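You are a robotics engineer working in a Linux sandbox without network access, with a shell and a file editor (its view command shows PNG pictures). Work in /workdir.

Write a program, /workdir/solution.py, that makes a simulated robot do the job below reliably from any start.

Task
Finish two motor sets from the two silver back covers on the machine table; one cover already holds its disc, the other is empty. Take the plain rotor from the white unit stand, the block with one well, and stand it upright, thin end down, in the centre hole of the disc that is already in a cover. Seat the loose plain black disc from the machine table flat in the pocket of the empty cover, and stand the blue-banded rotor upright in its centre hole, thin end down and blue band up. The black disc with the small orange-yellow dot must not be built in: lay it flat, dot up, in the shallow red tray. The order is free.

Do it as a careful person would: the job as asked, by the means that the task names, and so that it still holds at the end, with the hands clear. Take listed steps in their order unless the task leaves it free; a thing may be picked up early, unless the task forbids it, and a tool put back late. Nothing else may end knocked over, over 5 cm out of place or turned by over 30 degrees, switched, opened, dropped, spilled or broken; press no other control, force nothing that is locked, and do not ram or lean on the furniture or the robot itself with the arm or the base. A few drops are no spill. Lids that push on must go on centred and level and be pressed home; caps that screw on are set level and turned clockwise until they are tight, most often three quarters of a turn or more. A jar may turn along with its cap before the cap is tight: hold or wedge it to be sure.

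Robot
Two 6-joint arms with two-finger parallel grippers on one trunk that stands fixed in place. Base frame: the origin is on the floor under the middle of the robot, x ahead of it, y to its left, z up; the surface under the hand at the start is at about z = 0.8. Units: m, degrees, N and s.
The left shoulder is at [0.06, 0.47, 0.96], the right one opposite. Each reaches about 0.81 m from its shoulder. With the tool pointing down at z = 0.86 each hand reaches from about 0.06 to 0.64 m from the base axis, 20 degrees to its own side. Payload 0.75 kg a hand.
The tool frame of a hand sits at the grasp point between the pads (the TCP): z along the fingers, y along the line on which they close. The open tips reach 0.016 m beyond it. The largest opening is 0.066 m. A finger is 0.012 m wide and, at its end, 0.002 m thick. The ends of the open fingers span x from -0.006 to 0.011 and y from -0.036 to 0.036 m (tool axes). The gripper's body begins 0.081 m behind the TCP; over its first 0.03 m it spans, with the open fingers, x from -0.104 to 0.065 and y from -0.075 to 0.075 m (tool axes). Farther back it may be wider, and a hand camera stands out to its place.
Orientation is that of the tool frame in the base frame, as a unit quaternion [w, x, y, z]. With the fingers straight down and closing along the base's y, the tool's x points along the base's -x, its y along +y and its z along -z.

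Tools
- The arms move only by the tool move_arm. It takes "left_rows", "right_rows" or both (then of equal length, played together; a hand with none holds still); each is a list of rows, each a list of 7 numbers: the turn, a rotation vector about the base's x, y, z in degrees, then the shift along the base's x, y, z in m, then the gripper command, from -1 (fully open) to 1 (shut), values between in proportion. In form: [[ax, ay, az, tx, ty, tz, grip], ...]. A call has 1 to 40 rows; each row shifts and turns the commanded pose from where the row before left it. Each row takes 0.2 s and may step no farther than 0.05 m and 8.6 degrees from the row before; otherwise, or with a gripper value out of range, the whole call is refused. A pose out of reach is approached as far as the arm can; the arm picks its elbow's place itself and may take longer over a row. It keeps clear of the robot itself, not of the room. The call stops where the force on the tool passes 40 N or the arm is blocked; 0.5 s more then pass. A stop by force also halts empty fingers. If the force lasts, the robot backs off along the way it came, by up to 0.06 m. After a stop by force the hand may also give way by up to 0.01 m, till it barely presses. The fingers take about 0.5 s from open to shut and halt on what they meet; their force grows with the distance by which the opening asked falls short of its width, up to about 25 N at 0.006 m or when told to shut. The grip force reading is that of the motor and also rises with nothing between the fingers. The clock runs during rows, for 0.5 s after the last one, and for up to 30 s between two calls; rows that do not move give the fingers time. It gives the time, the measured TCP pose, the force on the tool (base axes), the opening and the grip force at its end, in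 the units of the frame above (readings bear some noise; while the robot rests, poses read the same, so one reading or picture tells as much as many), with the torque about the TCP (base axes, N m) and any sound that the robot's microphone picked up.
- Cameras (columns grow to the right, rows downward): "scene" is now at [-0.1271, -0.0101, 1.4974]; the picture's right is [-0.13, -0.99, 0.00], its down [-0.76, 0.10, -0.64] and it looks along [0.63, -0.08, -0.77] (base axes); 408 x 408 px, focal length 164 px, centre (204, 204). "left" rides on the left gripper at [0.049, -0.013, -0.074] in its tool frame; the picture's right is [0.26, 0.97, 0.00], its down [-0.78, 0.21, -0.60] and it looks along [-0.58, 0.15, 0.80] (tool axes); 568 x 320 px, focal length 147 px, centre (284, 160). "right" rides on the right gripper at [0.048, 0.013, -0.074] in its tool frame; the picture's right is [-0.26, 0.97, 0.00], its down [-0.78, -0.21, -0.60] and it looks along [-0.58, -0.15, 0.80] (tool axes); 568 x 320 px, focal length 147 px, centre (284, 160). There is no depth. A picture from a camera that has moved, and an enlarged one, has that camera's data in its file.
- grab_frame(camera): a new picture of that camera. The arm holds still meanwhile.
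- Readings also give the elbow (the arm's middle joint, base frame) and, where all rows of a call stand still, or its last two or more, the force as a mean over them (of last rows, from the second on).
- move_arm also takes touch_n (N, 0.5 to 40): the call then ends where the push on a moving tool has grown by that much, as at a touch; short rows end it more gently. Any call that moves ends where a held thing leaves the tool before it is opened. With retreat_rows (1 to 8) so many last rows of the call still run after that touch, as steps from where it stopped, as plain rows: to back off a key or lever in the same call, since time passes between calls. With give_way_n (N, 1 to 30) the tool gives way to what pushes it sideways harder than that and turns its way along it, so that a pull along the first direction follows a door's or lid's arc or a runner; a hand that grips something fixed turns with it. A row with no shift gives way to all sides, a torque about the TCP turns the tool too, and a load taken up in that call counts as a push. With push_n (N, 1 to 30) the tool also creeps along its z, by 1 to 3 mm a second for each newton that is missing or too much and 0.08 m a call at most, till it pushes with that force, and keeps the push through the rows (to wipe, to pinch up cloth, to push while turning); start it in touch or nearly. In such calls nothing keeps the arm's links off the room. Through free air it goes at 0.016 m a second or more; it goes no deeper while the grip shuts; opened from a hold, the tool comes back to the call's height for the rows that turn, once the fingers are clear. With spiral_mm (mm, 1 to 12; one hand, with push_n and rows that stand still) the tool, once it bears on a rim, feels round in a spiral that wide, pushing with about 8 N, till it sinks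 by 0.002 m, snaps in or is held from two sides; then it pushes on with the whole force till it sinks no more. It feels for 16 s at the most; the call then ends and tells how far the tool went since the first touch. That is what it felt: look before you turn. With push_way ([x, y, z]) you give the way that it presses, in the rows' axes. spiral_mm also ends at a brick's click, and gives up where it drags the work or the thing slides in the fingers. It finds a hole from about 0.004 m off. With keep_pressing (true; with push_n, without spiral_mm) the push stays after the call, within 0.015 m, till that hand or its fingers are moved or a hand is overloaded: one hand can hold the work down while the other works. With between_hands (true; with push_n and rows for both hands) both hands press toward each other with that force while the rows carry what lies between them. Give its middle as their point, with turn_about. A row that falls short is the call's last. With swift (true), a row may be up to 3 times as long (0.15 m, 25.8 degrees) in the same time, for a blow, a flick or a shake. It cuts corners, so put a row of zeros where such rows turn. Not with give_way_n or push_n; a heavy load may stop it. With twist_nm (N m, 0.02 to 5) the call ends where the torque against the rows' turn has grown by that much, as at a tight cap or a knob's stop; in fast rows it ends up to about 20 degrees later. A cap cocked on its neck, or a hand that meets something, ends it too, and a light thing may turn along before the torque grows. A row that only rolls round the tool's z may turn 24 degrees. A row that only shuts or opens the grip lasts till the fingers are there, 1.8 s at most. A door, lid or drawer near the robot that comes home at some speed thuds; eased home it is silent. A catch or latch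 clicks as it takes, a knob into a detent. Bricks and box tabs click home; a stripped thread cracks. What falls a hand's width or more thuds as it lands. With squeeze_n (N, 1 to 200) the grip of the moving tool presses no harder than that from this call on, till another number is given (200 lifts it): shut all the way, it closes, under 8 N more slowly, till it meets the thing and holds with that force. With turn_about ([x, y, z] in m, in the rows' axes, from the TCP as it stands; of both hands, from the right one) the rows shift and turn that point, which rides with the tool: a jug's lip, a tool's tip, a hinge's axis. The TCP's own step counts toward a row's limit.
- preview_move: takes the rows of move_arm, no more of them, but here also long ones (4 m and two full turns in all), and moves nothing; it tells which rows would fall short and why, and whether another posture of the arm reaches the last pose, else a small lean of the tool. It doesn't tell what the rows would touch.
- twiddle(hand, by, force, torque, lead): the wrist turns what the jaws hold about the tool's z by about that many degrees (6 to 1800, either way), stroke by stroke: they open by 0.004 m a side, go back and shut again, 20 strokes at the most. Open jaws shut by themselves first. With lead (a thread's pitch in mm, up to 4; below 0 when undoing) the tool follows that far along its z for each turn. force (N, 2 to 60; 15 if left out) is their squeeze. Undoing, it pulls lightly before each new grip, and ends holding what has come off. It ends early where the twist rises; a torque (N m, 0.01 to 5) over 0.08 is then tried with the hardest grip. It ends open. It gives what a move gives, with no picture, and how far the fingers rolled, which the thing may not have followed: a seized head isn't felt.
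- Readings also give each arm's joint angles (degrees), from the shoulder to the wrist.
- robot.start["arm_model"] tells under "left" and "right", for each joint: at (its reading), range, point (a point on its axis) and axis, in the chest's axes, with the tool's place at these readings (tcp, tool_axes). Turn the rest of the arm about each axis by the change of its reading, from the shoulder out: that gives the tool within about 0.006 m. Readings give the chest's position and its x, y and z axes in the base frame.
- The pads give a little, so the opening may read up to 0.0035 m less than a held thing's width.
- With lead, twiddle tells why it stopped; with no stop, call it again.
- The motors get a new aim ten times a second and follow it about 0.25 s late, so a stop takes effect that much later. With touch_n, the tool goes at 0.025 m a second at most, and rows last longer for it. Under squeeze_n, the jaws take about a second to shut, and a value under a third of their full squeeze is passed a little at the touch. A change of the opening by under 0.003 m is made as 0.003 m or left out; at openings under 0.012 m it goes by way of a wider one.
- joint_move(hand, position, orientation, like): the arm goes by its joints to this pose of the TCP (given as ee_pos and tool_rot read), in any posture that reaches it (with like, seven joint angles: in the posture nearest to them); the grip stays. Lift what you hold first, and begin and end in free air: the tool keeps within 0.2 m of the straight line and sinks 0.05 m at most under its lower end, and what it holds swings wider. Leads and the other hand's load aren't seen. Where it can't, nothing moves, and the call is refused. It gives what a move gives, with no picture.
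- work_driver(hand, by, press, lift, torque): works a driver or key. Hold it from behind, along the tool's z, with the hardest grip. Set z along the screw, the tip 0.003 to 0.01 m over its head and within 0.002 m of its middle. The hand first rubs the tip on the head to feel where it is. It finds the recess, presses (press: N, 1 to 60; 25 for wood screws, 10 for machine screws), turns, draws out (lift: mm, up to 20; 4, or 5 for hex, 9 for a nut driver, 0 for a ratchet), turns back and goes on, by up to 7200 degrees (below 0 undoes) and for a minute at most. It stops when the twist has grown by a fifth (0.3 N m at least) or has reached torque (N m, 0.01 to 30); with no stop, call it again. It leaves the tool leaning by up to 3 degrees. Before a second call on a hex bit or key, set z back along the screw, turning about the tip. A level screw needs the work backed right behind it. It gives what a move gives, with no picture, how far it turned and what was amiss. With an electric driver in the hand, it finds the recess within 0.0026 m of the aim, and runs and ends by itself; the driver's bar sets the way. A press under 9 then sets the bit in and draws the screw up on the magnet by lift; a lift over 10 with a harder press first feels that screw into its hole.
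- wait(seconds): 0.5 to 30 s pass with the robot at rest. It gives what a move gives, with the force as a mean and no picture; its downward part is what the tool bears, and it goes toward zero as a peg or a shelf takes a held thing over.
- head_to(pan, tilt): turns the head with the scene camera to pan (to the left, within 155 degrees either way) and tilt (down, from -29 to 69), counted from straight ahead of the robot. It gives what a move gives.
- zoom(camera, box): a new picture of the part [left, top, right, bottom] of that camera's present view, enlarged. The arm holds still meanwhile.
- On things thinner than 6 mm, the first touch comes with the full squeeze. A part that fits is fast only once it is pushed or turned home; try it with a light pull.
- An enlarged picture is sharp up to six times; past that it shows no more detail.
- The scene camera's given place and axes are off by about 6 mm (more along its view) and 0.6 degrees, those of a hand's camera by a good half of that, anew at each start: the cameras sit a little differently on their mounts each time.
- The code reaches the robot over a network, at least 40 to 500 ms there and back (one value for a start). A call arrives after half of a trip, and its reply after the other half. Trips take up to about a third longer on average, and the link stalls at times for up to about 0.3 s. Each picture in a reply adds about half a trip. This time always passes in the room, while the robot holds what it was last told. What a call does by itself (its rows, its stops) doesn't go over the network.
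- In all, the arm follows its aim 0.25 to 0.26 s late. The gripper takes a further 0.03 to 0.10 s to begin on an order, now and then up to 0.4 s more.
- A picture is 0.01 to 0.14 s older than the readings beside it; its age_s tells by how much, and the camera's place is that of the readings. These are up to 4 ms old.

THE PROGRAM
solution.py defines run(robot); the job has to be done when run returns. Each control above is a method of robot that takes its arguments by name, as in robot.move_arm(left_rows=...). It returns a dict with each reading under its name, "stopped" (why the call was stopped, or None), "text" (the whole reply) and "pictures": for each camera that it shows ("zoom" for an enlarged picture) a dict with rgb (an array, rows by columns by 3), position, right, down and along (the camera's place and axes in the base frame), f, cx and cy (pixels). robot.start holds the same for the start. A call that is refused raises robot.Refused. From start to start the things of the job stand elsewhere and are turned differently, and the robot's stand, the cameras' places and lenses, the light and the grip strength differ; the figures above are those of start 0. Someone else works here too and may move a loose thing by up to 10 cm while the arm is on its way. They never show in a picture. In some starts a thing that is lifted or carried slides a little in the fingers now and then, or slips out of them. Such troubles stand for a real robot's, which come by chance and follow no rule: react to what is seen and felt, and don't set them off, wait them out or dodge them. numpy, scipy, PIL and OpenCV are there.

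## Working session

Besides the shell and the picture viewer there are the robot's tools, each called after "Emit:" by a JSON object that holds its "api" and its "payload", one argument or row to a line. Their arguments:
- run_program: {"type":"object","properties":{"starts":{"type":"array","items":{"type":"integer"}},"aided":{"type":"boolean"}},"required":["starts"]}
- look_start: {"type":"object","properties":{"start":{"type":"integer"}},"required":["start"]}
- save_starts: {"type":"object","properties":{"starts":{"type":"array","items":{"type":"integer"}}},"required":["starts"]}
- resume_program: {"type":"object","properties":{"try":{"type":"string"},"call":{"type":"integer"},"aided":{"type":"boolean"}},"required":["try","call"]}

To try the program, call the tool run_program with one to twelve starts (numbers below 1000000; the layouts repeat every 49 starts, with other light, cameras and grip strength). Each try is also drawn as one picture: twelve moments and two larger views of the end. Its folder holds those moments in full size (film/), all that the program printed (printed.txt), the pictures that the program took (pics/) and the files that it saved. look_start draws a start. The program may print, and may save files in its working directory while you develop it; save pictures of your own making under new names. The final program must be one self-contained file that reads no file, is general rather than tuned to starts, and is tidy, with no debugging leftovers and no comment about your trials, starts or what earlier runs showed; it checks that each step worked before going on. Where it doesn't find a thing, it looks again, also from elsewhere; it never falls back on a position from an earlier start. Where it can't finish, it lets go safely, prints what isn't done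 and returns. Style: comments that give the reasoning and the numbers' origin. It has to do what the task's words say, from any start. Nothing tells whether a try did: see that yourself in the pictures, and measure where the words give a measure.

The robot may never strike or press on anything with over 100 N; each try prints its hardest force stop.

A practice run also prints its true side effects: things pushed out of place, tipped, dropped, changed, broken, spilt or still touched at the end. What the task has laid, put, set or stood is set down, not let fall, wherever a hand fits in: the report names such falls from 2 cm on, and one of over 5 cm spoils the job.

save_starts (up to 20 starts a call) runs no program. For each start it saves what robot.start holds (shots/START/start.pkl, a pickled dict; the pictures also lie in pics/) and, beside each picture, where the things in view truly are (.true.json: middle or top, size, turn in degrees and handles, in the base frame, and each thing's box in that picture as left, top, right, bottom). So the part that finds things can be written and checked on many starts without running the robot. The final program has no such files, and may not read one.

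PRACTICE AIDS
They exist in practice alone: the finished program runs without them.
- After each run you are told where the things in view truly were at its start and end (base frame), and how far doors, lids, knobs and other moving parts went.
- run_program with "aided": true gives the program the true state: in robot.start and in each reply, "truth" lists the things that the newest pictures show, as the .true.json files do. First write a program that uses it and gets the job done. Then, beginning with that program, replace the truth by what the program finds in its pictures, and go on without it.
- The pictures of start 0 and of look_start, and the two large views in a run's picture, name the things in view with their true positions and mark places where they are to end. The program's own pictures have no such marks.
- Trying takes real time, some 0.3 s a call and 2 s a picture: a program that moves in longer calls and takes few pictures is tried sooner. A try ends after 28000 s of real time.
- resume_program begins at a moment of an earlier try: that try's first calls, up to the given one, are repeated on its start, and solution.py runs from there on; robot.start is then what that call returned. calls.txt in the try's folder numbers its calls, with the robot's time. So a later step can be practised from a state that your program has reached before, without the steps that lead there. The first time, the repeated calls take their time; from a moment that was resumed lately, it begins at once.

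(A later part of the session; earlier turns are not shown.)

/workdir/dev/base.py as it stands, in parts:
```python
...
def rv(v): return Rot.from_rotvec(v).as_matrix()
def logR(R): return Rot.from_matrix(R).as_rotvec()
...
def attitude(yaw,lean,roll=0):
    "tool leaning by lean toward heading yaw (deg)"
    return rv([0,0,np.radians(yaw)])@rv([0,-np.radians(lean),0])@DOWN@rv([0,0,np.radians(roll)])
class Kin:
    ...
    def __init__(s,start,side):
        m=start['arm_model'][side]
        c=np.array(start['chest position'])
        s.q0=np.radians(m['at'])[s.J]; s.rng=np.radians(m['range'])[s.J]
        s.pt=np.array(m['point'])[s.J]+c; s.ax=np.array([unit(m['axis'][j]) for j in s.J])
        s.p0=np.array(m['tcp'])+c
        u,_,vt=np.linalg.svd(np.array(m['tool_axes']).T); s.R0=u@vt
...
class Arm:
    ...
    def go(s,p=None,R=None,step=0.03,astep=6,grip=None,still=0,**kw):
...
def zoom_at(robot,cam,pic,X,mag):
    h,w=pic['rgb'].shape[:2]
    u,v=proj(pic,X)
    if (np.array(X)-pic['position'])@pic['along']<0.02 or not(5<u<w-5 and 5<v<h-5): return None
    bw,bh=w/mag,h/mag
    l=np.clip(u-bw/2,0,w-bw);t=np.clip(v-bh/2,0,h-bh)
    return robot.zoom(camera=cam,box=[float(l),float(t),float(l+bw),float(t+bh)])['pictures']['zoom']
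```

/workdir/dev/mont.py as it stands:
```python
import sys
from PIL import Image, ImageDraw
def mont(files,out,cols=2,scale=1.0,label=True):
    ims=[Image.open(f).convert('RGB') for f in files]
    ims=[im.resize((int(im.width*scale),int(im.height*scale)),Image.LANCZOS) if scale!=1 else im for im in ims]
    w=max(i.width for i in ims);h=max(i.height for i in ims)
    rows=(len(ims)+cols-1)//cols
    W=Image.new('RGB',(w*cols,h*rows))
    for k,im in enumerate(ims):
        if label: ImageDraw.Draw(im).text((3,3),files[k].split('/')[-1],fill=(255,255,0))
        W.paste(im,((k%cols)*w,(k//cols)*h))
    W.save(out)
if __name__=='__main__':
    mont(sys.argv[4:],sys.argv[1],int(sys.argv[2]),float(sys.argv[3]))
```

Emit:
{"api": "run_program", "payload": {
  "starts": [6,20],
  "aided": true
}}

```text
start 6: the program ran to its end; ended at 97 s after 171 calls; force stops 0; side effects: none; picture: runs/005_start6/film.png
truly, at the start (base frame, m): rotor middle [0.477, 0.065, 0.912], turned -90.0 degrees; inertia disc bore top [0.415, 0.23, 0.798], turned -102.0 degrees; inertia disc middle [0.33, -0.059, 0.804], turned 14.0 degrees; back cover pocket top [0.453, -0.163, 0.813], turned 14.0 degrees; blue banded rotor middle [0.455, -0.252, 0.82], turned -90.0 degrees; inertia disc bore top [0.33, -0.059, 0.785], turned -163.0 degrees; test disc middle [0.328, 0.056, 0.806], turned -58.0 degrees; red reject tray top [0.687, -0.192, 0.803], turned 2.0 degrees; back cover middle [0.453, -0.163, 0.812], turned 16.0 degrees; top drawer middle [0.436, 0.626, 0.637], slid to 0.0 (shut 0.0, open 0.34); white unit stand middle [0.477, 0.065, 0.834], turned -90.0 degrees; bench scale middle [0.41, -0.45, 0.809], turned -90.0 degrees; bench scale tare button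 middle [0.324, -0.505, 0.819], slid to -0.0 (shut 0.0, open 0.002); green rack middle [0.595, 0.01, 0.811], turned -90.0 degrees
truly, at the end (base frame, m): rotor middle [0.477, 0.065, 0.912], turned -90.0 degrees; inertia disc bore top [0.415, 0.23, 0.798], turned -102.0 degrees; inertia disc middle [0.33, -0.059, 0.804], turned 14.0 degrees; back cover pocket top [0.453, -0.163, 0.813], turned 14.0 degrees; blue banded rotor middle [0.455, -0.252, 0.82], turned -90.0 degrees; inertia disc bore top [0.33, -0.059, 0.785], turned -163.0 degrees; test disc middle [0.328, 0.056, 0.806], turned -58.0 degrees; red reject tray top [0.687, -0.192, 0.803], turned 2.0 degrees; back cover middle [0.453, -0.163, 0.812], turned 16.0 degrees; white unit stand middle [0.477, 0.065, 0.834], turned -90.0 degrees; green rack middle [0.595, 0.01, 0.811], turned -90.0 degrees; inertia disc middle [0.415, 0.23, 0.817], turned -90.0 degrees; back cover middle [0.415, 0.23, 0.812], turned -90.0 degrees; bench scale middle [0.41, -0.45, 0.809], turned -90.0 degrees; bench scale tare button middle [0.324, -0.505, 0.819], slid to -0.0 (shut 0.0, open 0.002); red reject tray middle [0.687, -0.192, 0.815], turned 2.0 degrees
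truly, parts that move: top drawer slides from 0 (shut) to 340 (open) mm: 0 at the start, 0 to 0 on the way, 0 at the end; bench scale tare button slides from 0 (shut) to 2 (open) mm: -0 at the start, -0 to -0 on the way, -0 at the end; red emergency stop slides from 0 (shut) to 8 (open) mm: 0 at the start, 0 to 0 on the way, 0 at the end; index button slides from 0 (shut) to 4 (open) mm: -0 at the start, -0 to -0 on the way, -0 at the end; back button slides from 0 (shut) to 4 (open) mm: -0 at the start, -0 to -0 on the way, -0 at the end; press button slides from 0 (shut) to 4 (open) mm: -0 at the start, -0 to -0 on the way, -0 at the end; arbor press ram slides from 0 (shut) to 39 (open) mm: 0 at the start, 0 to 0 on the way, 0 at the end; arbor press lever turns from 0 (shut) to 90 (open) degrees: -0 at the start, -0 to -0 on the way, -0 at the end
] err mm [-2.9 -3.5 -9.7] deg [-1.02  1.53 -0.1 ] F [ 6.7  9.9 -2.2] w 0.066 q [59.  19.1 93.2  0.9 69.3 -1.2]
 t 35.5 p [ 0.2772 -0.1035  0.9124] err mm [-2.8 -3.5 -7.6] deg [-1.05  1.7  -0.16] F [-1.8 -2.9 -4.9] w 0.066 q [ 58.9  19.   92.9   1.   69.9 -31.3]
 t 39.4 p [ 0.2781 -0.1023  0.9131] err mm [-1.9 -2.3 -6.9] deg [-0.8   1.39  0.1 ] F [ 4.2  5.6 -2.1] w 0.066 q [59.  19.  92.9  0.8 69.6 -1.4]
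 t 43.1 p [ 0.2778 -0.1018  0.9118] err mm [-2.2 -1.8 -8.2] deg [-1.29  1.68  0.44] F [ 7.  15.3 -2.3] w 0.066 q [ 58.8   8.6 110.5   1.9  42.9  -2.8]
 t 46.5 p [ 0.2785 -0.1027  0.9123] err mm [-1.5 -2.7 -7.7] deg [-1.06  1.33  0.34] F [ 8.6 13.3 -2.7] w 0.066 q [ 58.5   3.1 123.1   4.3  20.5  -5.2]
 t 50.0 p [ 0.2778 -0.1042  0.9227] err mm [-2.2 -4.2  2.7] deg [0.45 0.81 0.27] F [ -7.1 -12.3  -1.6] w 0.066 q [ 58.6   6.4 111.6   2.1  42.1  -2.8]
 t 53.7 p [ 0.3284 -0.2007  0.9156] err mm [-1.6 -0.7 -4.4] deg [-0.21  1.52  0.21] F [10.  10.6 -4.5] w 0.066 q [ 41.3   0.5 120.6  10.9  41.6 -25.9]
 t 57.6 p [ 0.3283 -0.2021  0.916 ] err mm [-1.7 -2.1 -4. ] deg [-0.22  1.15  0.43] F [11.4  9.4 -2.6] w 0.066 q [ 44.2  -6.6 136.8   7.2  11.   -7.7]
 t 62.1 p [ 0.3965 -0.2509  0.923 ] err mm [-3.5 -0.9  3. ] deg [0.61 1.01 0.  ] F [-13.2  -8.   -3.1] w 0.066 q [ 32.6  13.2  99.4   1.1  67.9 -27.9]
 t 66.1 p [ 0.3984 -0.2509  0.9139] err mm [-1.6 -0.9 -6.1] deg [-0.45  2.6   0.21] F [14.4  5.9 -1.6] w 0.066 q [ 23.7  10.8 107.3  22.3  58.3 -77.3]
 t 69.8 p [ 0.4477 -0.2516  0.9224] err mm [-2.3 -1.6  2.4] deg [-0.08  1.69  0.02] F [-13.3  -5.5  -1.4] w 0.066 q [ 24.7  21.   88.4  11.1  71.7 -88.9]
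 t 73.0 p [ 0.4491 -0.2513  0.9659] err mm [ -0.9  -1.3 -14.1] deg [-0.87  3.55 -0.12] F [ 0.  -0.8 -7.2] w 0.066 q [ 28.9  21.1  79.    0.9  83.5 -81.2]
 t 78.7 p [ 0.3527 -0.2494  0.9735] err mm [ 2.7  0.6 -6.5] deg [-0.11  1.2  -0.15] F [15.9 10.2 -0.5] w 0.066 q [35.7 17.2 86.1  2.5 97.7  5.5]
 t 82.5 p [ 0.3015 -0.2013  0.9266] err mm [ 1.5 -1.3  6.6] deg [ 0.78 -0.24  0.  ] F [1.5 0.  5.9] w 0.066 q [45.  17.5 94.7  5.5 86.6 13.7]
 t 86.6 p [ 0.2801 -0.0544  0.9215] err mm [ 0.1 -4.4  1.5] deg [ 0.27  0.85 -0.08] F [ -6.7 -15.5  -0.6] w 0.066 q [61.7 25.5 80.7  0.9 74.  16.5]
 t 90.4 p [ 0.28   -0.0033  0.9046] err mm [  0.   -3.3 -15.4] deg [-1.61  1.67 -0.01] F [ 7.5 14.9 -2.1] w 0.066 q [65.1 24.3 88.1 -1.3 49.9  5.9]
 t 95.5 p [ 0.2789 -0.1014  0.8706] err mm [-1.1 -1.4 -9.4] deg [-1.03  0.23  0.34] F [ 7.9 13.3 -4.8] w 0.066 q [59.4 22.3 96.5 -0.3 62.2 59.1]

start 20: the program ran to its end; ended at 104 s after 171 calls; force stops 0; side effects: none; picture: runs/005_start20/film.png
truly, at the start (base frame, m): rotor middle [0.477, 0.065, 0.912], turned -90.0 degrees; inertia disc bore top [0.415, 0.23, 0.798], turned -102.0 degrees; inertia disc middle [0.315, -0.074, 0.804], turned 95.0 degrees; back cover pocket top [0.477, -0.085, 0.813], turned -16.0 degrees; blue banded rotor middle [0.455, -0.253, 0.82], turned -90.0 degrees; inertia disc bore top [0.315, -0.074, 0.785], turned -82.0 degrees; test disc middle [0.361, 0.119, 0.806], turned -10.0 degrees; red reject tray top [0.701, -0.228, 0.803], turned 139.0 degrees; back cover middle [0.477, -0.085, 0.812], turned -14.0 degrees; white unit stand middle [0.477, 0.065, 0.834], turned -90.0 degrees; index button middle [0.572, 0.45, 0.839], slid to -0.0 (shut 0.0, open 0.004); bench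 scale middle [0.41, -0.45, 0.809], turned -90.0 degrees; top drawer middle [0.436, 0.626, 0.637], slid to 0.0 (shut 0.0, open 0.34); green rack middle [0.595, 0.01, 0.811], turned -90.0 degrees; back button middle [0.572, 0.4, 0.839], slid to -0.0 (shut 0.0, open 0.004); bench scale tare button middle [0.324, -0.505, 0.819], slid to -0.0 (shut 0.0, open 0.002)
truly, at the end (base frame, m): rotor middle [0.477, 0.065, 0.912], turned -90.0 degrees; inertia disc bore top [0.415, 0.23, 0.798], turned -102.0 degrees; inertia disc middle [0.315, -0.074, 0.804], turned 95.0 degrees; back cover pocket top [0.477, -0.085, 0.813], turned -16.0 degrees; blue banded rotor middle [0.455, -0.253, 0.82], turned -90.0 degrees; inertia disc bore top [0.315, -0.074, 0.785], turned -82.0 degrees; test disc middle [0.361, 0.119, 0.806], turned -10.0 degrees; red reject tray top [0.701, -0.228, 0.803], turned 139.0 degrees; back cover middle [0.477, -0.085, 0.812], turned -14.0 degrees; white unit stand middle [0.477, 0.065, 0.834], turned -90.0 degrees; green rack middle [0.595, 0.01, 0.811], turned -90.0 degrees; inertia disc middle [0.415, 0.23, 0.817], turned -90.0 degrees; back cover middle [0.415, 0.23, 0.812], turned -90.0 degrees; index button middle [0.572, 0.45, 0.839], slid to -0.0 (shut 0.0, open 0.004); bench scale middle [0.41, -0.45, 0.809], turned -90.0 degrees; bench scale tare button middle [0.324, -0.505, 0.819], slid to -0.0 (shut 0.0, open 0.002)
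truly, parts that move: index button slides from 0 (shut) to 4 (open) mm: -0 at the start, -0 to -0 on the way, -0 at the end; top drawer slides from 0 (shut) to 340 (open) mm: 0 at the start, 0 to 0 on the way, 0 at the end; back button slides from 0 (shut) to 4 (open) mm: -0 at the start, -0 to -0 on the way, -0 at the end; bench scale tare button slides from 0 (shut) to 2 (open) mm: -0 at the start, -0 to -0 on the way, -0 at the end; red emergency stop slides from 0 (shut) to 8 (open) mm: 0 at the start, 0 to 0 on the way, 0 at the end; counter reset button slides from 0 (shut) to 4 (open) mm: -0 at the start, -0 to -0 on the way, -0 at the end; press button slides from 0 (shut) to 4 (open) mm: -0 at the start, -0 to -0 on the way, -0 at the end; arbor press ram slides from 0 (shut) to 39 (open) mm: 0 at the start, 0 to 0 on the way, 0 at the end
8 -9.4] deg [-0.92  1.59  0.  ] F [-1.7 -1.7 -6.2] w 0.0661 q [58.9 19.  93.4  1.1 69.3 -1.5]
 t 37.7 p [ 0.2769 -0.104   0.9129] err mm [-3.1 -4.  -7.1] deg [-0.97  1.78 -0.16] F [-3.6 -6.8 -6.4] w 0.0661 q [ 58.9  18.9  93.    1.1  70.  -31.4]
 t 41.9 p [ 0.2777 -0.1024  0.914 ] err mm [-2.3 -2.4 -6. ] deg [-0.56  1.66  0.16] F [ 4.8  8.4 -0.4] w 0.0661 q [58.9 18.8 92.9  1.1 69.7 -1.7]
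 t 45.9 p [ 0.2789 -0.102   0.9121] err mm [-1.1 -2.  -7.9] deg [-0.81  1.56  0.36] F [ 9.1 15.  -2.1] w 0.0661 q [ 58.6   8.5 110.7   2.2  42.4  -3.1]
 t 49.6 p [ 0.2785 -0.1019  0.9135] err mm [-1.5 -1.9 -6.5] deg [-0.76  1.46  0.48] F [ 9.  14.2 -2.5] w 0.0661 q [ 58.4   3.  123.    5.2  20.5  -6.1]
 t 53.4 p [ 0.2774 -0.1047  0.9226] err mm [-2.6 -4.7  2.6] deg [0.23 0.97 0.22] F [ -7.8 -13.   -1.5] w 0.0661 q [ 58.6   6.5 111.4   2.2  42.5  -2.9]
 t 57.4 p [ 0.3279 -0.2008  0.9155] err mm [-2.1 -0.8 -4.5] deg [-0.39  1.83  0.18] F [11.8 10.5 -2.6] w 0.0661 q [ 41.4   0.6 120.5  10.8  42.1 -25.6]
 t 61.6 p [ 0.3291 -0.2018  0.9167] err mm [-0.9 -1.8 -3.3] deg [-0.57  1.44  0.32] F [11.7  9.1 -3. ] w 0.0661 q [ 44.4  -6.6 136.4   5.1  11.7  -5.4]
 t 66.4 p [ 0.3973 -0.2506  0.9242] err mm [-2.7 -0.6  4.2] deg [ 0.65  1.17 -0.25] F [-15.2  -7.7  -2.9] w 0.0661 q [ 32.4  13.3  99.    1.3  68.3 -27.8]
 t 70.8 p [ 0.3984 -0.2499  0.913 ] err mm [-1.6  0.1 -7. ] deg [-0.38  2.79  0.49] F [16.4  8.6 -1.3] w 0.0661 q [ 23.7  11.1 107.2  22.5  58.3 -77.7]
 t 74.8 p [ 0.447  -0.2515  0.9215] err mm [-3.  -1.5  1.5] deg [-0.01  1.78  0.02] F [-13.4  -7.   -1. ] w 0.0661 q [ 24.7  21.   88.7  11.2  71.5 -88.9]
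 t 78.4 p [ 0.4472 -0.2513  0.9651] err mm [ -2.8  -1.3 -14.9] deg [-0.87  3.55 -0.12] F [-2.2 -1.5 -9.4] w 0.0661 q [ 29.1  20.8  79.7   0.9  83.  -81. ]
 t 84.4 p [ 0.353  -0.2503  0.973 ] err mm [ 3.  -0.3 -7. ] deg [-0.18  1.43 -0.13] F [14.2  9.8  0.4] w 0.0661 q [35.5 17.4 86.   2.6 97.8  5.3]
 t 88.4 p [ 0.3015 -0.2008  0.9269] err mm [ 1.5 -0.8  6.9] deg [ 0.95 -0.08 -0.15] F [3.3 1.6 6.9] w 0.0661 q [45.  17.5 94.7  5.7 86.6 13.7]
 t 92.8 p [ 0.2793 -0.0549  0.922 ] err mm [-0.7 -4.9  2. ] deg [0.07 1.02 0.03] F [ -8.2 -18.1  -1.3] w 0.0661 q [61.8 25.4 80.7  1.  74.2 16.5]
 t 97.0 p [ 0.2806 -0.0022  0.9056] err mm [  0.6  -2.2 -14.4] deg [-1.58  1.81  0.12] F [ 9.5 20.  -2.3] w 0.0661 q [65.1 24.4 87.6 -1.  50.3  5.6]
 t 102.4 p [ 0.2801 -0.1012  0.8714] err mm [ 0.1 -1.2 -8.6] deg [-1.03  0.46  0.23] F [ 8.9 16.8 -3.6] w 0.0661 q [59.2 22.5 96.1 -0.1 62.5 59. ]
```

```bash
cd /workdir; python3 dev/mont.py /tmp/a.png 3 0.8 $(ls runs/005_start6/pics/*.png | sed -n '9,13p;39,43p;59,63p')
```

```text
(no output)
```

View /tmp/a.png

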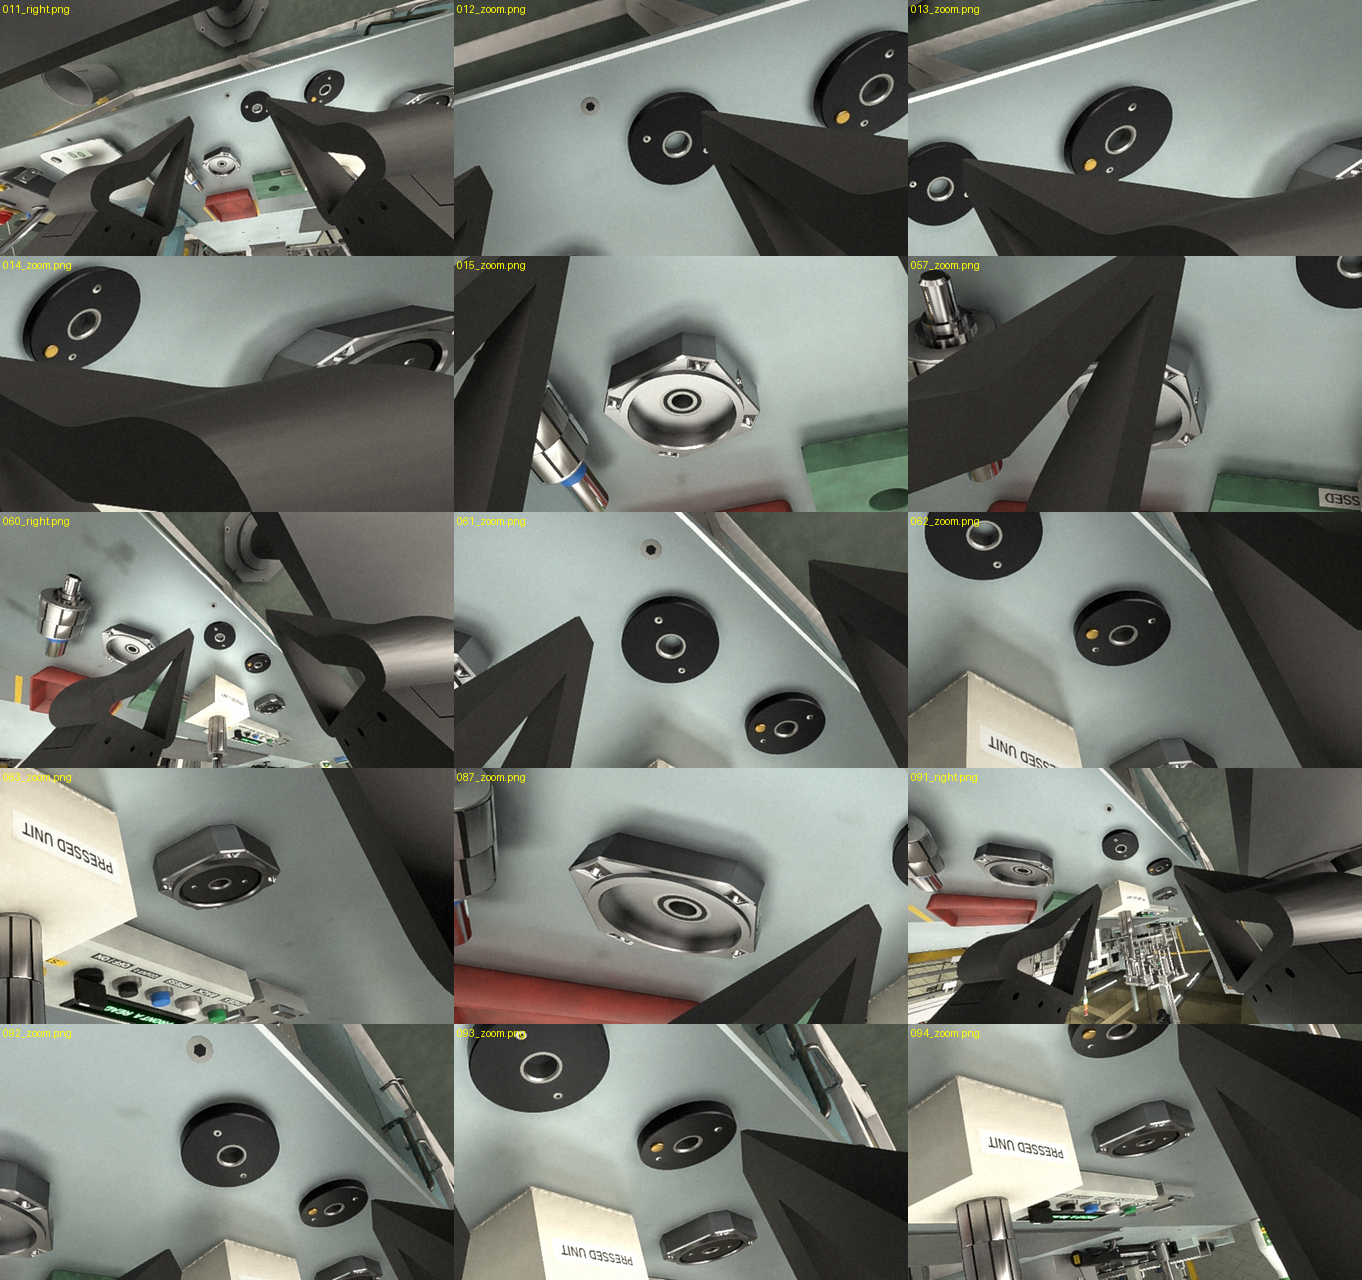

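```bash
cd /workdir; cat > dev/vis0.py <<'E'
from base import *
import cv2
from scipy.ndimage import map_coordinates, gaussian_filter
def axes(p): return np.stack([p['right'],p['down'],p['along']],1)
def pix(p,Xc): return np.stack([p['cx']-.5+p['f']*Xc[...,0]/Xc[...,2],p['cy']-.5+p['f']*Xc[...,1]/Xc[...,2]],-1)
def grads(p,s=1.0):
    k=('g',s)
    if k not in p:
        g=cv2.GaussianBlur(p['rgb'].astype(np.float32).mean(2),(0,0),s)
        p[k]=(g,cv2.Sobel(g,cv2.CV_32F,1,0)/8,cv2.Sobel(g,cv2.CV_32F,0,1)/8)
    return p[k]
def samp(img,uv):
    uv=np.asarray(uv,np.float32); sh=uv.shape[:-1]
    return map_coordinates(img,[uv[...,1].ravel(),uv[...,0].ravel()],order=1,cval=0).reshape(sh)
def circ(c,r,h,th): 
    e=np.stack([np.cos(th),np.sin(th),0*th],1); return c+r*e+[0,0,h],e
def disc_pts(c,eye,R=0.0295,H=0.009):
    th=np.linspace(0,2*np.pi,72,endpoint=False)
    P,e=circ(c,R,0,th); near=((eye-P)*e).sum(1)>0
    P[near,2]-=H
    return P,e,np.ones(len(P))
def ring_pts(c,rs):
    th=np.linspace(0,2*np.pi,24,endpoint=False);o=[]
    for r,sg in rs:
        P,e=circ(c,r,0,th);o.append((P,e,sg*np.ones(len(P))))
    return [np.concatenate(x) for x in zip(*o)]
def normals(p,Rc,tc,P,e):
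    uv=pix(p,(P-tc)@Rc); t=pix(p,(P+1e-4*np.cross([0,0,1],e)-tc)@Rc)-uv; o=pix(p,(P+1e-4*e-tc)@Rc)-uv
    n=np.stack([t[:,1],-t[:,0]],1); n/=np.linalg.norm(n,axis=1)[:,None]; n*=np.sign((n*o).sum(1))[:,None]
    return uv,n
def search(p,uv,n,sg,reach,step=2):
    g,gx,gy=grads(p,2.0)
    d=np.arange(-reach,reach+1,step); D=np.stack(np.meshgrid(d,d),-1)
    U=uv[None,None]+D[:,:,None]
    s=(samp(gx,U)*n[:,0]+samp(gy,U)*n[:,1])*sg
    s=np.clip(s,-6,6).mean(-1); i=np.unravel_index(s.argmax(),s.shape)
    return D[i],s[i]
def edges(p,uv,n,sg,reach):
    g,gx,gy=grads(p,1.0)
    d=np.arange(-reach,reach+.1,.5); U=uv[:,None]+n[:,None]*d[:,None]
    ax,ay=samp(gx,U),samp(gy,U)
    s=(ax*n[:,:1]+ay*n[:,1:])*sg[:,None]; tt=np.abs(ax*n[:,1:]-ay*n[:,:1])
    i=np.clip(s.argmax(1),1,len(d)-2);k=np.arange(len(uv))
    a,b,c=s[k,i-1],s[k,i],s[k,i+1]
    off=d[i]+.5*np.clip(.5*(a-c)/np.minimum(a-2*b+c,-1e-6),-1,1)
    ok=(b>5)&(tt[k,i]<.35*b)&(b>=a)&(b>=c)
    return off,ok
def rect(p,c,half,res,Rc=None,tc=None):
    Rc=axes(p) if Rc is None else Rc; tc=p['position'] if tc is None else tc
    a=np.arange(-half,half,res);Y,X=np.meshgrid(-a,-a)
    P=np.stack([c[0]+X,c[1]+Y,0*X+c[2]],-1);uv=pix(p,(P-tc)@Rc).astype(np.float32)
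    return cv2.remap(p['rgb'],uv[...,0],uv[...,1],cv2.INTER_CUBIC)
E
cat > dev/pnp.py <<'E'
import sys
from vis0 import *
from scipy.optimize import least_squares
def collect(run):
    D=pickle.load(open(f'/workdir/runs/{run}/data.pkl','rb'))
    M=[m.copy() for m in D['marks']]
    for i in (0,1): M[i][2]=0.809
    M[2][2]=0.822
    out=[]
    for d in D['data']:
        Rc,tc=axes(d['pic']),d['pic']['position'];obs=[]
        for i,z in enumerate(d['zs']):
            if z is None or i==2: continue
            best=None
            for sc in (.9,.95,1,1.05,1.1):
                c=tc+(M[i]-tc)*sc
                P,e,sg=disc_pts(c,tc) if i<2 else ring_pts(c,[(0.006,1),(0.0082,-1),(0.011,1)])
                uv,n=normals(z,Rc,tc,P,e); s,v=search(z,uv,n,sg,70)
                if best is None or v>best[0]: best=(v,uv+s,n,sg,P-c+M[i])
            v,uv,n,sg,P=best
            if v<3.5: continue
            off,ok=edges(z,uv,n,sg,5 if i<2 else 2)
            obs.append((i,z,(P-M[i])[ok],(uv+n*off[:,None])[ok],n[ok]))
        out.append(obs)
    return D,M,out
def res(x,d,obs,M):
    Rc=rv(x[:3])@axes(d['pic']);tc=d['pic']['position']+x[3:]
    return np.concatenate([((pix(z,(P+M[i]-tc)@Rc)-uv)*n).sum(1) for i,z,P,uv,n in obs]+[x[:3]/.1,x[3:]/.02])
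if __name__=='__main__':
  for run in sys.argv[1:]:
    D,M,out=collect(run);X=[]
    for d,obs in zip(D['data'],out):
        if len(obs)<2: print('--');X.append(None);continue
        r=least_squares(res,np.zeros(6),args=(d,obs,M),loss='soft_l1',f_scale=.5);x=r.x;X.append(x)
        tcp=d['pic']['position']+x[3:]+rv(x[:3])@(d['p']-d['pic']['position'])
        print([o[0] for o in obs],'rms %.2f'%np.sqrt(np.mean(r.fun**2)),'rot',np.degrees(x[:3]).round(1),'tool',np.degrees(d['R'].T@x[:3]).round(1),'tcp',((tcp-d['p'])*1000).round(1),'q',np.degrees(d['q']).round(0))
    pickle.dump((D,M,out,X),open(f'/tmp/{run}.pkl','wb'))
E
cd dev; python3 pnp.py 005_start6 005_start20
```

```text
[0, 1, 3] rms 0.82 rot [ 2.5  2.  -0.2] tool [-2.5  1.9  0.2] tcp [-5.4 -0.4  2.1] q [53.  9. 93.  0. 78. 53.]
[0, 1, 3] rms 0.87 rot [ 2.2  1.9 -0.6] tool [-2.2  1.8  0.6] tcp [-5.7 -0.3  2.9] q [59. 17. 94. -0. 69. 59.]
[0, 1, 3] rms 0.94 rot [ 2.1  1.9 -0.8] tool [-2.1  1.9  0.9] tcp [-4.9 -0.3  3.1] q [59. 20. 97. -0. 63. 59.]
[0, 1, 3] rms 1.63 rot [ 2.   2.  -1.1] tool [-2.   2.   1.1] tcp [-4.8  0.6  3.9] q [ 55.  20. 101.  -0.  61.  55.]
[0, 1, 3] rms 1.27 rot [ 2.2  1.8 -0.8] tool [-2.2  1.8  0.8] tcp [-4.9 -0.5  3.1] q [59. 20. 97. -0. 62. 59.]
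[0, 3] rms 0.89 rot [ 1.1  2.9 -1. ] tool [-1.1  2.9  1. ] tcp [-4.   1.3  5.5] q [63. 23. 93. -0. 64. 63.]
[0, 3] rms 0.96 rot [-0.7  3.4 -1.9] tool [0.6 3.5 1.9] tcp [0.  4.8 4. ] q [60. 22. 97. -0. 63. 60.]
--
[0, 1, 3] rms 0.98 rot [ 2.8  1.9 -0.7] tool [-3.1 -1.5  0.5] tcp [-3.8 -2.8  3.3] q [59. 19. 93.  1. 69. -1.]
[0, 1, 3] rms 0.97 rot [ 2.7  2.3 -0.8] tool [-2.3 -2.8  0.7] tcp [-2.3 -3.1  4.4] q [ 59.  19.  93.   1.  70. -31.]
[0, 1, 3] rms 0.92 rot [ 2.8  2.2 -0.7] tool [-3.3 -1.3  0.6] tcp [-3.4 -2.9  3.8] q [59. 19. 93.  1. 70. -1.]
[0, 1, 3] rms 1.21 rot [ 2.3  1.8 -1.3] tool [-2.2 -1.2  2. ] tcp [-1.  -3.7  3. ] q [ 59.   8. 111.   2.  43.  -3.]
[0, 1, 3] rms 0.67 rot [ 2.4  0.8 -1.6] tool [-0.7 -1.7  2.3] tcp [ 1.3 -5.5  0.9] q [ 58.   3. 123.   4.  20.  -5.]
[0, 1, 3] rms 1.17 rot [ 2.4  1.5 -1.1] tool [-2.  -1.4  1.9] tcp [-1.2 -3.8  2.4] q [ 59.   6. 112.   2.  42.  -3.]
--
[0, 1, 3] rms 0.86 rot [ 2.1  0.4 -2. ] tool [-0.1 -1.2  2.7] tcp [ 1.  -6.3  0.6] q [ 44.  -7. 137.   7.  11.  -8.]
--
[0, 1, 3] rms 0.86 rot [ 3.6  0.9 -0.9] tool [-0.6 -3.6  1. ] tcp [ 5.3 -0.3  0.9] q [ 24.  11. 107.  22.  58. -77.]
[0, 1, 3] rms 1.00 rot [ 3.8  1.  -0.7] tool [ 0.4 -4.   0.5] tcp [ 2.4 -1.5  1.3] q [ 25.  21.  88.  11.  72. -89.]
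[0, 1, 3] rms 1.11 rot [ 3.7  2.4 -0.1] tool [-1.  -4.3 -0.2] tcp [ 3.7 -0.4 -1.4] q [ 29.  21.  79.   1.  84. -81.]
--
--
[0, 1, 3] rms 1.67 rot [ 2.6  2.3 -0.5] tool [-3.5 -0.2  0.5] tcp [-3.7 -2.4  4.3] q [62. 26. 81.  1. 74. 16.]
[0, 1, 3] rms 0.83 rot [ 2.4  1.7 -0.8] tool [-2.3 -1.2  1.6] tcp [-1.3 -4.5  3.3] q [65. 24. 88. -1. 50.  6.]
[0, 1, 3] rms 3.00 rot [ 1.9  2.3 -0.9] tool [-1.9  2.3  0.9] tcp [-4.4 -0.   4. ] q [59. 22. 96. -0. 62. 59.]
[0, 1, 3] rms 2.10 rot [-3.3 -5.9  3.5] tool [ 3.3 -5.9 -3.6] tcp [ 3.7  7.6 -0.6] q [53.  8. 94.  0. 77. 53.]
[0, 3] rms 0.90 rot [-2.6 -6.2  4.5] tool [ 2.6 -6.2 -4.5] tcp [ 2.   8.5 -1. ] q [59. 17. 94.  0. 69. 59.]
[0, 3] rms 0.87 rot [-2.4 -5.7  4.9] tool [ 2.4 -5.7 -5. ] tcp [ 1.   8.5 -0.7] q [59. 20. 97.  0. 62. 59.]
[0, 3] rms 1.04 rot [-3.4 -5.5  5.4] tool [ 3.5 -5.6 -5.3] tcp [ 1.6  9.3 -0.3] q [ 55.  20. 100.   0.  61.  55.]
[0, 3] rms 0.80 rot [-2.8 -5.7  5.2] tool [ 2.7 -5.7 -5.2] tcp [ 1.1  9.5 -0.2] q [59. 20. 97.  0. 62. 59.]
[0, 3] rms 1.26 rot [-1.4 -5.9  5. ] tool [ 1.4 -5.9 -5.1] tcp [ 0.5  8.  -0.4] q [64. 23. 93.  0. 64. 63.]
[0, 3] rms 0.76 rot [-2.6 -5.6  5.2] tool [ 2.7 -5.7 -5.1] tcp [ 1.   9.2 -0.1] q [59. 22. 97.  0. 62. 59.]
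[0, 3] rms 1.47 rot [-3.1 -6.   4.7] tool [ 5.8 -3.7 -4.5] tcp [ 0.6  8.8 -1.3] q [59. 19. 94.  0. 69. 29.]
[0, 1] rms 1.44 rot [-2.3 -5.9  4.7] tool [ 6.3 -0.9 -4.5] tcp [ 0.6  5.7 -1.9] q [59. 19. 93.  1. 69. -2.]
[0, 1, 3] rms 0.91 rot [-2.4 -6.1  4.6] tool [ 6.2  2.5 -4.4] tcp [-0.3  4.3 -1.8] q [ 59.  19.  93.   1.  70. -31.]
[0, 1] rms 1.36 rot [-2.3 -5.9  4.6] tool [ 6.4 -0.9 -4.5] tcp [ 0.3  5.7 -2. ] q [59. 19. 93.  1. 70. -2.]
[0, 1, 3] rms 1.93 rot [-2.4 -5.6  5.2] tool [ 4.1 -0.6 -6.9] tcp [-5.7  7.8 -0.9] q [ 59.   8. 111.   2.  42.  -3.]
[0, 1] rms 1.68 rot [-1.7 -4.2  6. ] tool [ 0.4 -0.5 -7.5] tcp [-9.1  9.3 -0.4] q [ 58.   3. 123.   5.  20.  -6.]
[0, 1, 3] rms 1.88 rot [-2.3 -5.9  5.2] tool [ 4.2 -0.9 -7. ] tcp [-5.6  7.5 -1.6] q [ 59.   6. 111.   2.  42.  -3.]
[0, 3] rms 0.75 rot [-5.2 -4.   5.7] tool [ 3.9  2.6 -7.3] tcp [-3.6  5.   4.6] q [ 41.   1. 121.  11.  42. -26.]
--
--
[0, 1, 3] rms 0.78 rot [-5.1 -3.4  5. ] tool [ 1.6  5.4 -5.7] tcp [-4.9 -0.4 -5.7] q [ 24.  11. 107.  23.  58. -78.]
[0, 1, 3] rms 0.97 rot [-5.4 -3.6  4.3] tool [ 0.7  6.4 -4.3] tcp [-0.7 -2.3 -1.4] q [ 25.  21.  89.  11.  72. -89.]
[0, 1, 3] rms 0.98 rot [-5.3 -4.2  3.4] tool [ 2.2  6.6 -3. ] tcp [ 1.1 -0.2  2.9] q [ 29.  21.  80.   1.  83. -81.]
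--
--
[0, 1] rms 1.18 rot [-2.2 -6.5  4.1] tool [ 6.2 -2.9 -4. ] tcp [-1.   7.2 -2.3] q [62. 26. 81.  1. 74. 16.]
[0, 1, 3] rms 1.72 rot [-2.  -6.   4.5] tool [ 4.5 -1.2 -6.2] tcp [-7.4  8.7 -0.3] q [65. 24. 88. -1. 50.  6.]
[0, 3] rms 0.74 rot [-3.  -5.6  5.3] tool [ 3.1 -5.6 -5.1] tcp [ 1.   9.6 -0.1] q [59. 22. 96. -0. 63. 59.]
```

```bash
cd /workdir/dev; cat > cal.py <<'E'
import sys
from pnp import *
np.set_printoptions(suppress=True,linewidth=200)
for run in sys.argv[1:]:
    D,M,out,X=pickle.load(open(f'/tmp/{run}.pkl','rb'))
    K=Kin(D['start'],'right')
    use=[(d,o) for d,o in zip(D['data'],out) if len(o)>=2]
    print('fk vs reading',np.abs([K.fk(d['q'])[0]-d['p'] for d,o in use]).max(0))
    def camx(x,d,mode):
        dq=x[:6].copy()
        p0,R0,J,P=K.fk(d['q'],True)
        if mode>=1:
            g=J[2]  # lever of weight
            dq[1]+=x[27]*g[1];dq[2]+=x[28]*g[2];dq[4]+=x[29]*g[4];dq[3]+=x[36]*g[3]
        p1,R1=K.fk(d['q']+dq)
        dR=R1@R0.T; cam=d['pic']['position']
        t=p1+dR@(cam-p0)+R1@x[6:9]
        if mode>=2: t=t+x[30:33]; dR=rv(x[33:36])@dR
        return np.r_[logR(rv(R1@x[9:12])@dR),t-cam]
    for mode in (0,1,2):
        def f(x):
            MM=[M[i]+x[12+3*i:15+3*i] for i in range(4)]
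            r=[res(camx(x,d,mode),d,o,MM)[:-6] for d,o in use]
            return np.concatenate(r+[x[:6]/.1,x[6:9]/.003,x[9:12]/.006,x[12:27]/.00003,x[27:30]/.1,x[30:33]/.02,x[33:36]/.05,x[36:]/.1])
        r=least_squares(f,np.zeros(37),loss='soft_l1',f_scale=1,x_scale=.01,max_nfev=30);x=r.x
        print(run,mode,'med',np.median(np.abs(r.fun)).round(2),'dq',np.degrees(x[:6]).round(2),'cam',(x[6:9]*1e3).round(1),np.degrees(x[9:12]).round(2),'flex',x[[27,28,29,36]].round(3),'base',(x[30:33]*1e3).round(1),np.degrees(x[33:36]).round(2))
        E=[]
        for d,o,y in zip(D['data'],out,X):
            if len(o)<3: continue
            c=camx(x,d,mode);l=d['p']-d['pic']['position']
            E.append(np.r_[np.degrees(y[:3]-c[:3]),1e3*(y[3:]+rv(y[:3])@l-c[3:]-rv(c[:3])@l)])
        print('   std',np.sqrt(np.mean(np.square(E),0)).round(2),'max',np.abs(E).max(0).round(2))
E
python3 cal.py 005_start6 005_start20
```

```text
fk vs reading [0.00050327 0.00051775 0.00071624]
005_start6 0 med 0.69 dq [-0.95 -0.92  0.52  2.97 -0.36 -1.26] cam [ 3.8 -0.1  2.1] [ 0.15 -0.48  0.04] flex [0. 0. 0. 0.] base [0. 0. 0.] [0. 0. 0.]
   std [0.27 0.71 0.21 1.58 0.82 1.6 ] max [0.44 1.62 0.54 4.62 1.33 4.48]
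005_start6 1 med 0.7 dq [-0.89 -1.04  0.52  2.96 -0.36 -0.83] cam [ 3.8 -0.5  1.2] [ 0.17 -0.47 -0.41] flex [-0.009  0.     0.01  -0.008] base [-0.  0.  0.] [0. 0. 0.]
   std [0.36 0.67 0.15 1.7  0.89 1.64] max [0.51 1.56 0.46 4.76 1.35 4.6 ]
005_start6 2 med 0.6 dq [-0.57 -0.5  -0.07  2.53 -0.25 -0.65] cam [ 3.9 -0.4  0.6] [ 0.09 -0.47 -0.64] flex [ 0.006 -0.002 -0.     0.001] base [ 1.1 -4.  -1.3] [ 0.26  0.75 -0.42]
   std [0.19 0.4  0.13 1.04 0.81 1.93] max [0.45 1.18 0.32 3.23 2.5  5.66]
fk vs reading [0.00053858 0.00058705 0.00053493]
005_start20 0 med 0.49 dq [ 2.52  0.71 -0.24 -6.35 -1.11  0.03] cam [ 0.5  3.3 -3.4] [ 0.04 -0.05  0.03] flex [0. 0. 0. 0.] base [0. 0. 0.] [0. 0. 0.]
   std [0.2  0.52 0.3  1.23 1.44 1.76] max [0.31 0.72 0.41 1.96 2.26 3.13]
005_start20 1 med 0.49 dq [ 2.52  0.7  -0.31 -6.31 -0.93 -0.  ] cam [ 0.6  3.3 -2.2] [ 0.03 -0.06  0.07] flex [ 0.002  0.003 -0.019 -0.035] base [-0.  0.  0.] [0. 0. 0.]
   std [0.21 0.54 0.27 1.3  1.29 1.73] max [0.35 0.78 0.35 1.91 2.06 3.11]
005_start20 2 med 0.61 dq [ 1.06  0.07 -0.11 -5.56 -0.75  0.16] cam [ 1.1  2.6 -3. ] [ 0.19 -0.18  0.14] flex [-0.002  0.005  0.003 -0.004] base [-9.1  8.2 -5.6] [-0.34 -0.91  1.12]
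   std [0.57 0.24 0.64 2.18 0.98 2.38] max [0.86 0.42 0.82 3.76 1.27 4.94]
```

```bash
cd /workdir; cat > solution.py <<'E'
import sys; sys.path.insert(0,'/workdir/dev')
from base import *
def run(robot):
    a=Arm(robot,'right');l=Arm(robot,'left')
    out={}
    def look(arm,tag,X,mags,p,yaw,lean):
        arm.go(p,attitude(yaw,lean),still=8)
        pic=robot.grab_frame(camera=arm.side)['pictures'][arm.side]
        out[tag]=dict(pic=pic,zs=[zoom_at(robot,arm.side,pic,X,m) for m in mags],p=arm.p,R=arm.R,q=arm.q,side=arm.side)
    disc=(0.33,-0.059,0.809);cov=(0.453,-0.163,0.82);blue=(0.455,-0.252,0.82);covA=(0.415,0.23,0.82);rot=(0.477,0.065,0.93)
    a.go([0.33,-0.06,0.95],attitude(0,0))
    look(a,'disc1',disc,[3,6],(0.35,-0.06,0.88),0,0)
    look(a,'disc2',disc,[2.5,6],(0.335,-0.06,0.86),50,20)
    look(a,'disc3',disc,[2.5,6],(0.33,-0.06,0.85),50,40)
    a.go([0.36,-0.1,0.92])
    look(a,'cov1',cov,[2.5,6],(0.48,-0.163,0.90),0,0)
    look(a,'cov2',cov,[2.5,6],(0.453,-0.163,0.88),45,20)
    look(a,'cov3',cov,[2.5,6],(0.453,-0.163,0.88),90,35)
    a.go([0.45,-0.2,0.94])
    look(a,'blue1',blue,[2,3],(0.455,-0.25,0.90),90,0)
    look(a,'blue2',blue,[2,3],(0.47,-0.25,0.90),0,0)
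    for g in (-1,-0.2,0.5,1):
        a.go(grip=g,still=5)
        out[f'grip{g}']=dict(pic=robot.grab_frame(camera='right')['pictures']['right'],w=a.w,p=a.p,R=a.R,zs=[robot.zoom(camera='right',box=[190,90,380,197])['pictures']['zoom']])
    a.go([0.3,-0.3,1.05],grip=-1)
    l.go([0.35,0.35,1.05],attitude(-30,0))
    look(l,'covA1',covA,[2.5,6],(0.43,0.225,0.90),-30,0)
    look(l,'covA2',covA,[2.5,6],(0.415,0.23,0.88),-30,35)
    look(l,'rot1',rot,[1.5,3],(0.42,0.12,0.93),-45,40)
    l.go([0.35,0.3,1.05])
    pickle.dump(dict(data=out,start=robot.start),open('data.pkl','wb'))
E
```

```text
(no output)
```

Emit:
{"api": "run_program", "payload": {
  "starts": [6]
}}

```text
start 6: the program ran to its end; ended at 64 s after 62 calls; force stops 0; side effects: none; picture: runs/006_start6/film.png
truly, at the start (base frame, m): rotor middle [0.477, 0.065, 0.912], turned -90.0 degrees; inertia disc bore top [0.415, 0.23, 0.798], turned -102.0 degrees; inertia disc middle [0.33, -0.059, 0.804], turned 14.0 degrees; back cover pocket top [0.453, -0.163, 0.813], turned 14.0 degrees; blue banded rotor middle [0.455, -0.252, 0.82], turned -90.0 degrees; inertia disc bore top [0.33, -0.059, 0.785], turned -163.0 degrees; test disc middle [0.328, 0.056, 0.806], turned -58.0 degrees; red reject tray top [0.687, -0.192, 0.803], turned 2.0 degrees; back cover middle [0.453, -0.163, 0.812], turned 16.0 degrees; top drawer middle [0.436, 0.626, 0.637], slid to 0.0 (shut 0.0, open 0.34); white unit stand middle [0.477, 0.065, 0.834], turned -90.0 degrees; bench scale middle [0.41, -0.45, 0.809], turned -90.0 degrees; bench scale tare button middle [0.324, -0.505, 0.819], slid to -0.0 (shut 0.0, open 0.002); green rack middle [0.595, 0.01, 0.811], turned -90.0 degrees
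truly, at the end (base frame, m): rotor middle [0.477, 0.065, 0.912], turned -90.0 degrees; inertia disc bore top [0.415, 0.23, 0.798], turned -102.0 degrees; inertia disc middle [0.428, -0.071, 0.804], turned 19.0 degrees; back cover pocket top [0.453, -0.163, 0.813], turned 14.0 degrees; blue banded rotor middle [0.455, -0.252, 0.82], turned -90.0 degrees; inertia disc bore top [0.428, -0.071, 0.785], turned -158.0 degrees; test disc middle [0.328, 0.056, 0.806], turned -58.0 degrees; red reject tray top [0.687, -0.192, 0.803], turned 2.0 degrees; inertia disc middle [0.415, 0.23, 0.817], turned -90.0 degrees; back cover middle [0.415, 0.23, 0.812], turned -90.0 degrees; bench scale middle [0.41, -0.45, 0.809], turned -90.0 degrees; counter reset button middle [0.572, 0.3, 0.839], slid to -0.0 (shut 0.0, open 0.004); press power switch middle [0.576, 0.25, 0.844], turned to 90.0 degrees (shut 0.0, open 90.0); bench scale tare button middle [0.324, -0.505, 0.819], slid to -0.0 (shut 0.0, open 0.002); back cover middle [0.453, -0.163, 0.812], turned 16.0 degrees; white unit stand middle [0.477, 0.065, 0.834], turned -90.0 degrees
truly, parts that move: top drawer slides from 0 (shut) to 340 (open) mm: 0 at the start, 0 to 0 on the way, 0 at the end; bench scale tare button slides from 0 (shut) to 2 (open) mm: -0 at the start, -0 to -0 on the way, -0 at the end; red emergency stop slides from 0 (shut) to 8 (open) mm: 0 at the start, 0 to 0 on the way, 0 at the end; index button slides from 0 (shut) to 4 (open) mm: -0 at the start, -0 to -0 on the way, -0 at the end; arbor press ram slides from 0 (shut) to 39 (open) mm: 0 at the start, 0 to 0 on the way, 0 at the end; press power switch turns from 0 (shut) to 90 (open) degrees: 90 at the start, 90 to 90 on the way, 90 at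 the end; press button slides from 0 (shut) to 4 (open) mm: -0 at the start, -0 to -0 on the way, -0 at the end; back button slides from 0 (shut) to 4 (open) mm: -0 at the start, -0 to -0 on the way, -0 at the end
```

```bash
cd /workdir; R=$(ls -d runs/* | tail -1); echo $R; cat > dev/show.py <<'E'
import sys,pickle,cv2,numpy as np
def grid(ims,out,cols=2,scale=1.):
    ims=[cv2.resize(i,None,fx=scale,fy=scale,interpolation=cv2.INTER_CUBIC if scale>1 else cv2.INTER_AREA) for i in ims]
    h=max(i.shape[0] for i in ims);w=max(i.shape[1] for i in ims)
    W=np.zeros((h*((len(ims)+cols-1)//cols),w*cols,3),np.uint8)
    for k,i in enumerate(ims): W[(k//cols)*h:(k//cols)*h+i.shape[0],(k%cols)*w:(k%cols)*w+i.shape[1]]=i
    cv2.imwrite(out,W[...,::-1])
E
cd dev; python3 -c "
from show import *
D=pickle.load(open('../$R/data.pkl','rb'))['data']
grid([z['rgb'] for k in ['disc1','disc3','cov1','cov3','covA1','covA2'] for z in D[k]['zs']],'/tmp/a.png',3,0.85)
grid([z['rgb'] for k in ['blue1','blue2','rot1'] for z in D[k]['zs']]+[D['grip-1']['pic']['rgb'],D['grip1']['pic']['rgb']],'/tmp/b.png',2,1)
"
```

```text
runs/006_start6
```

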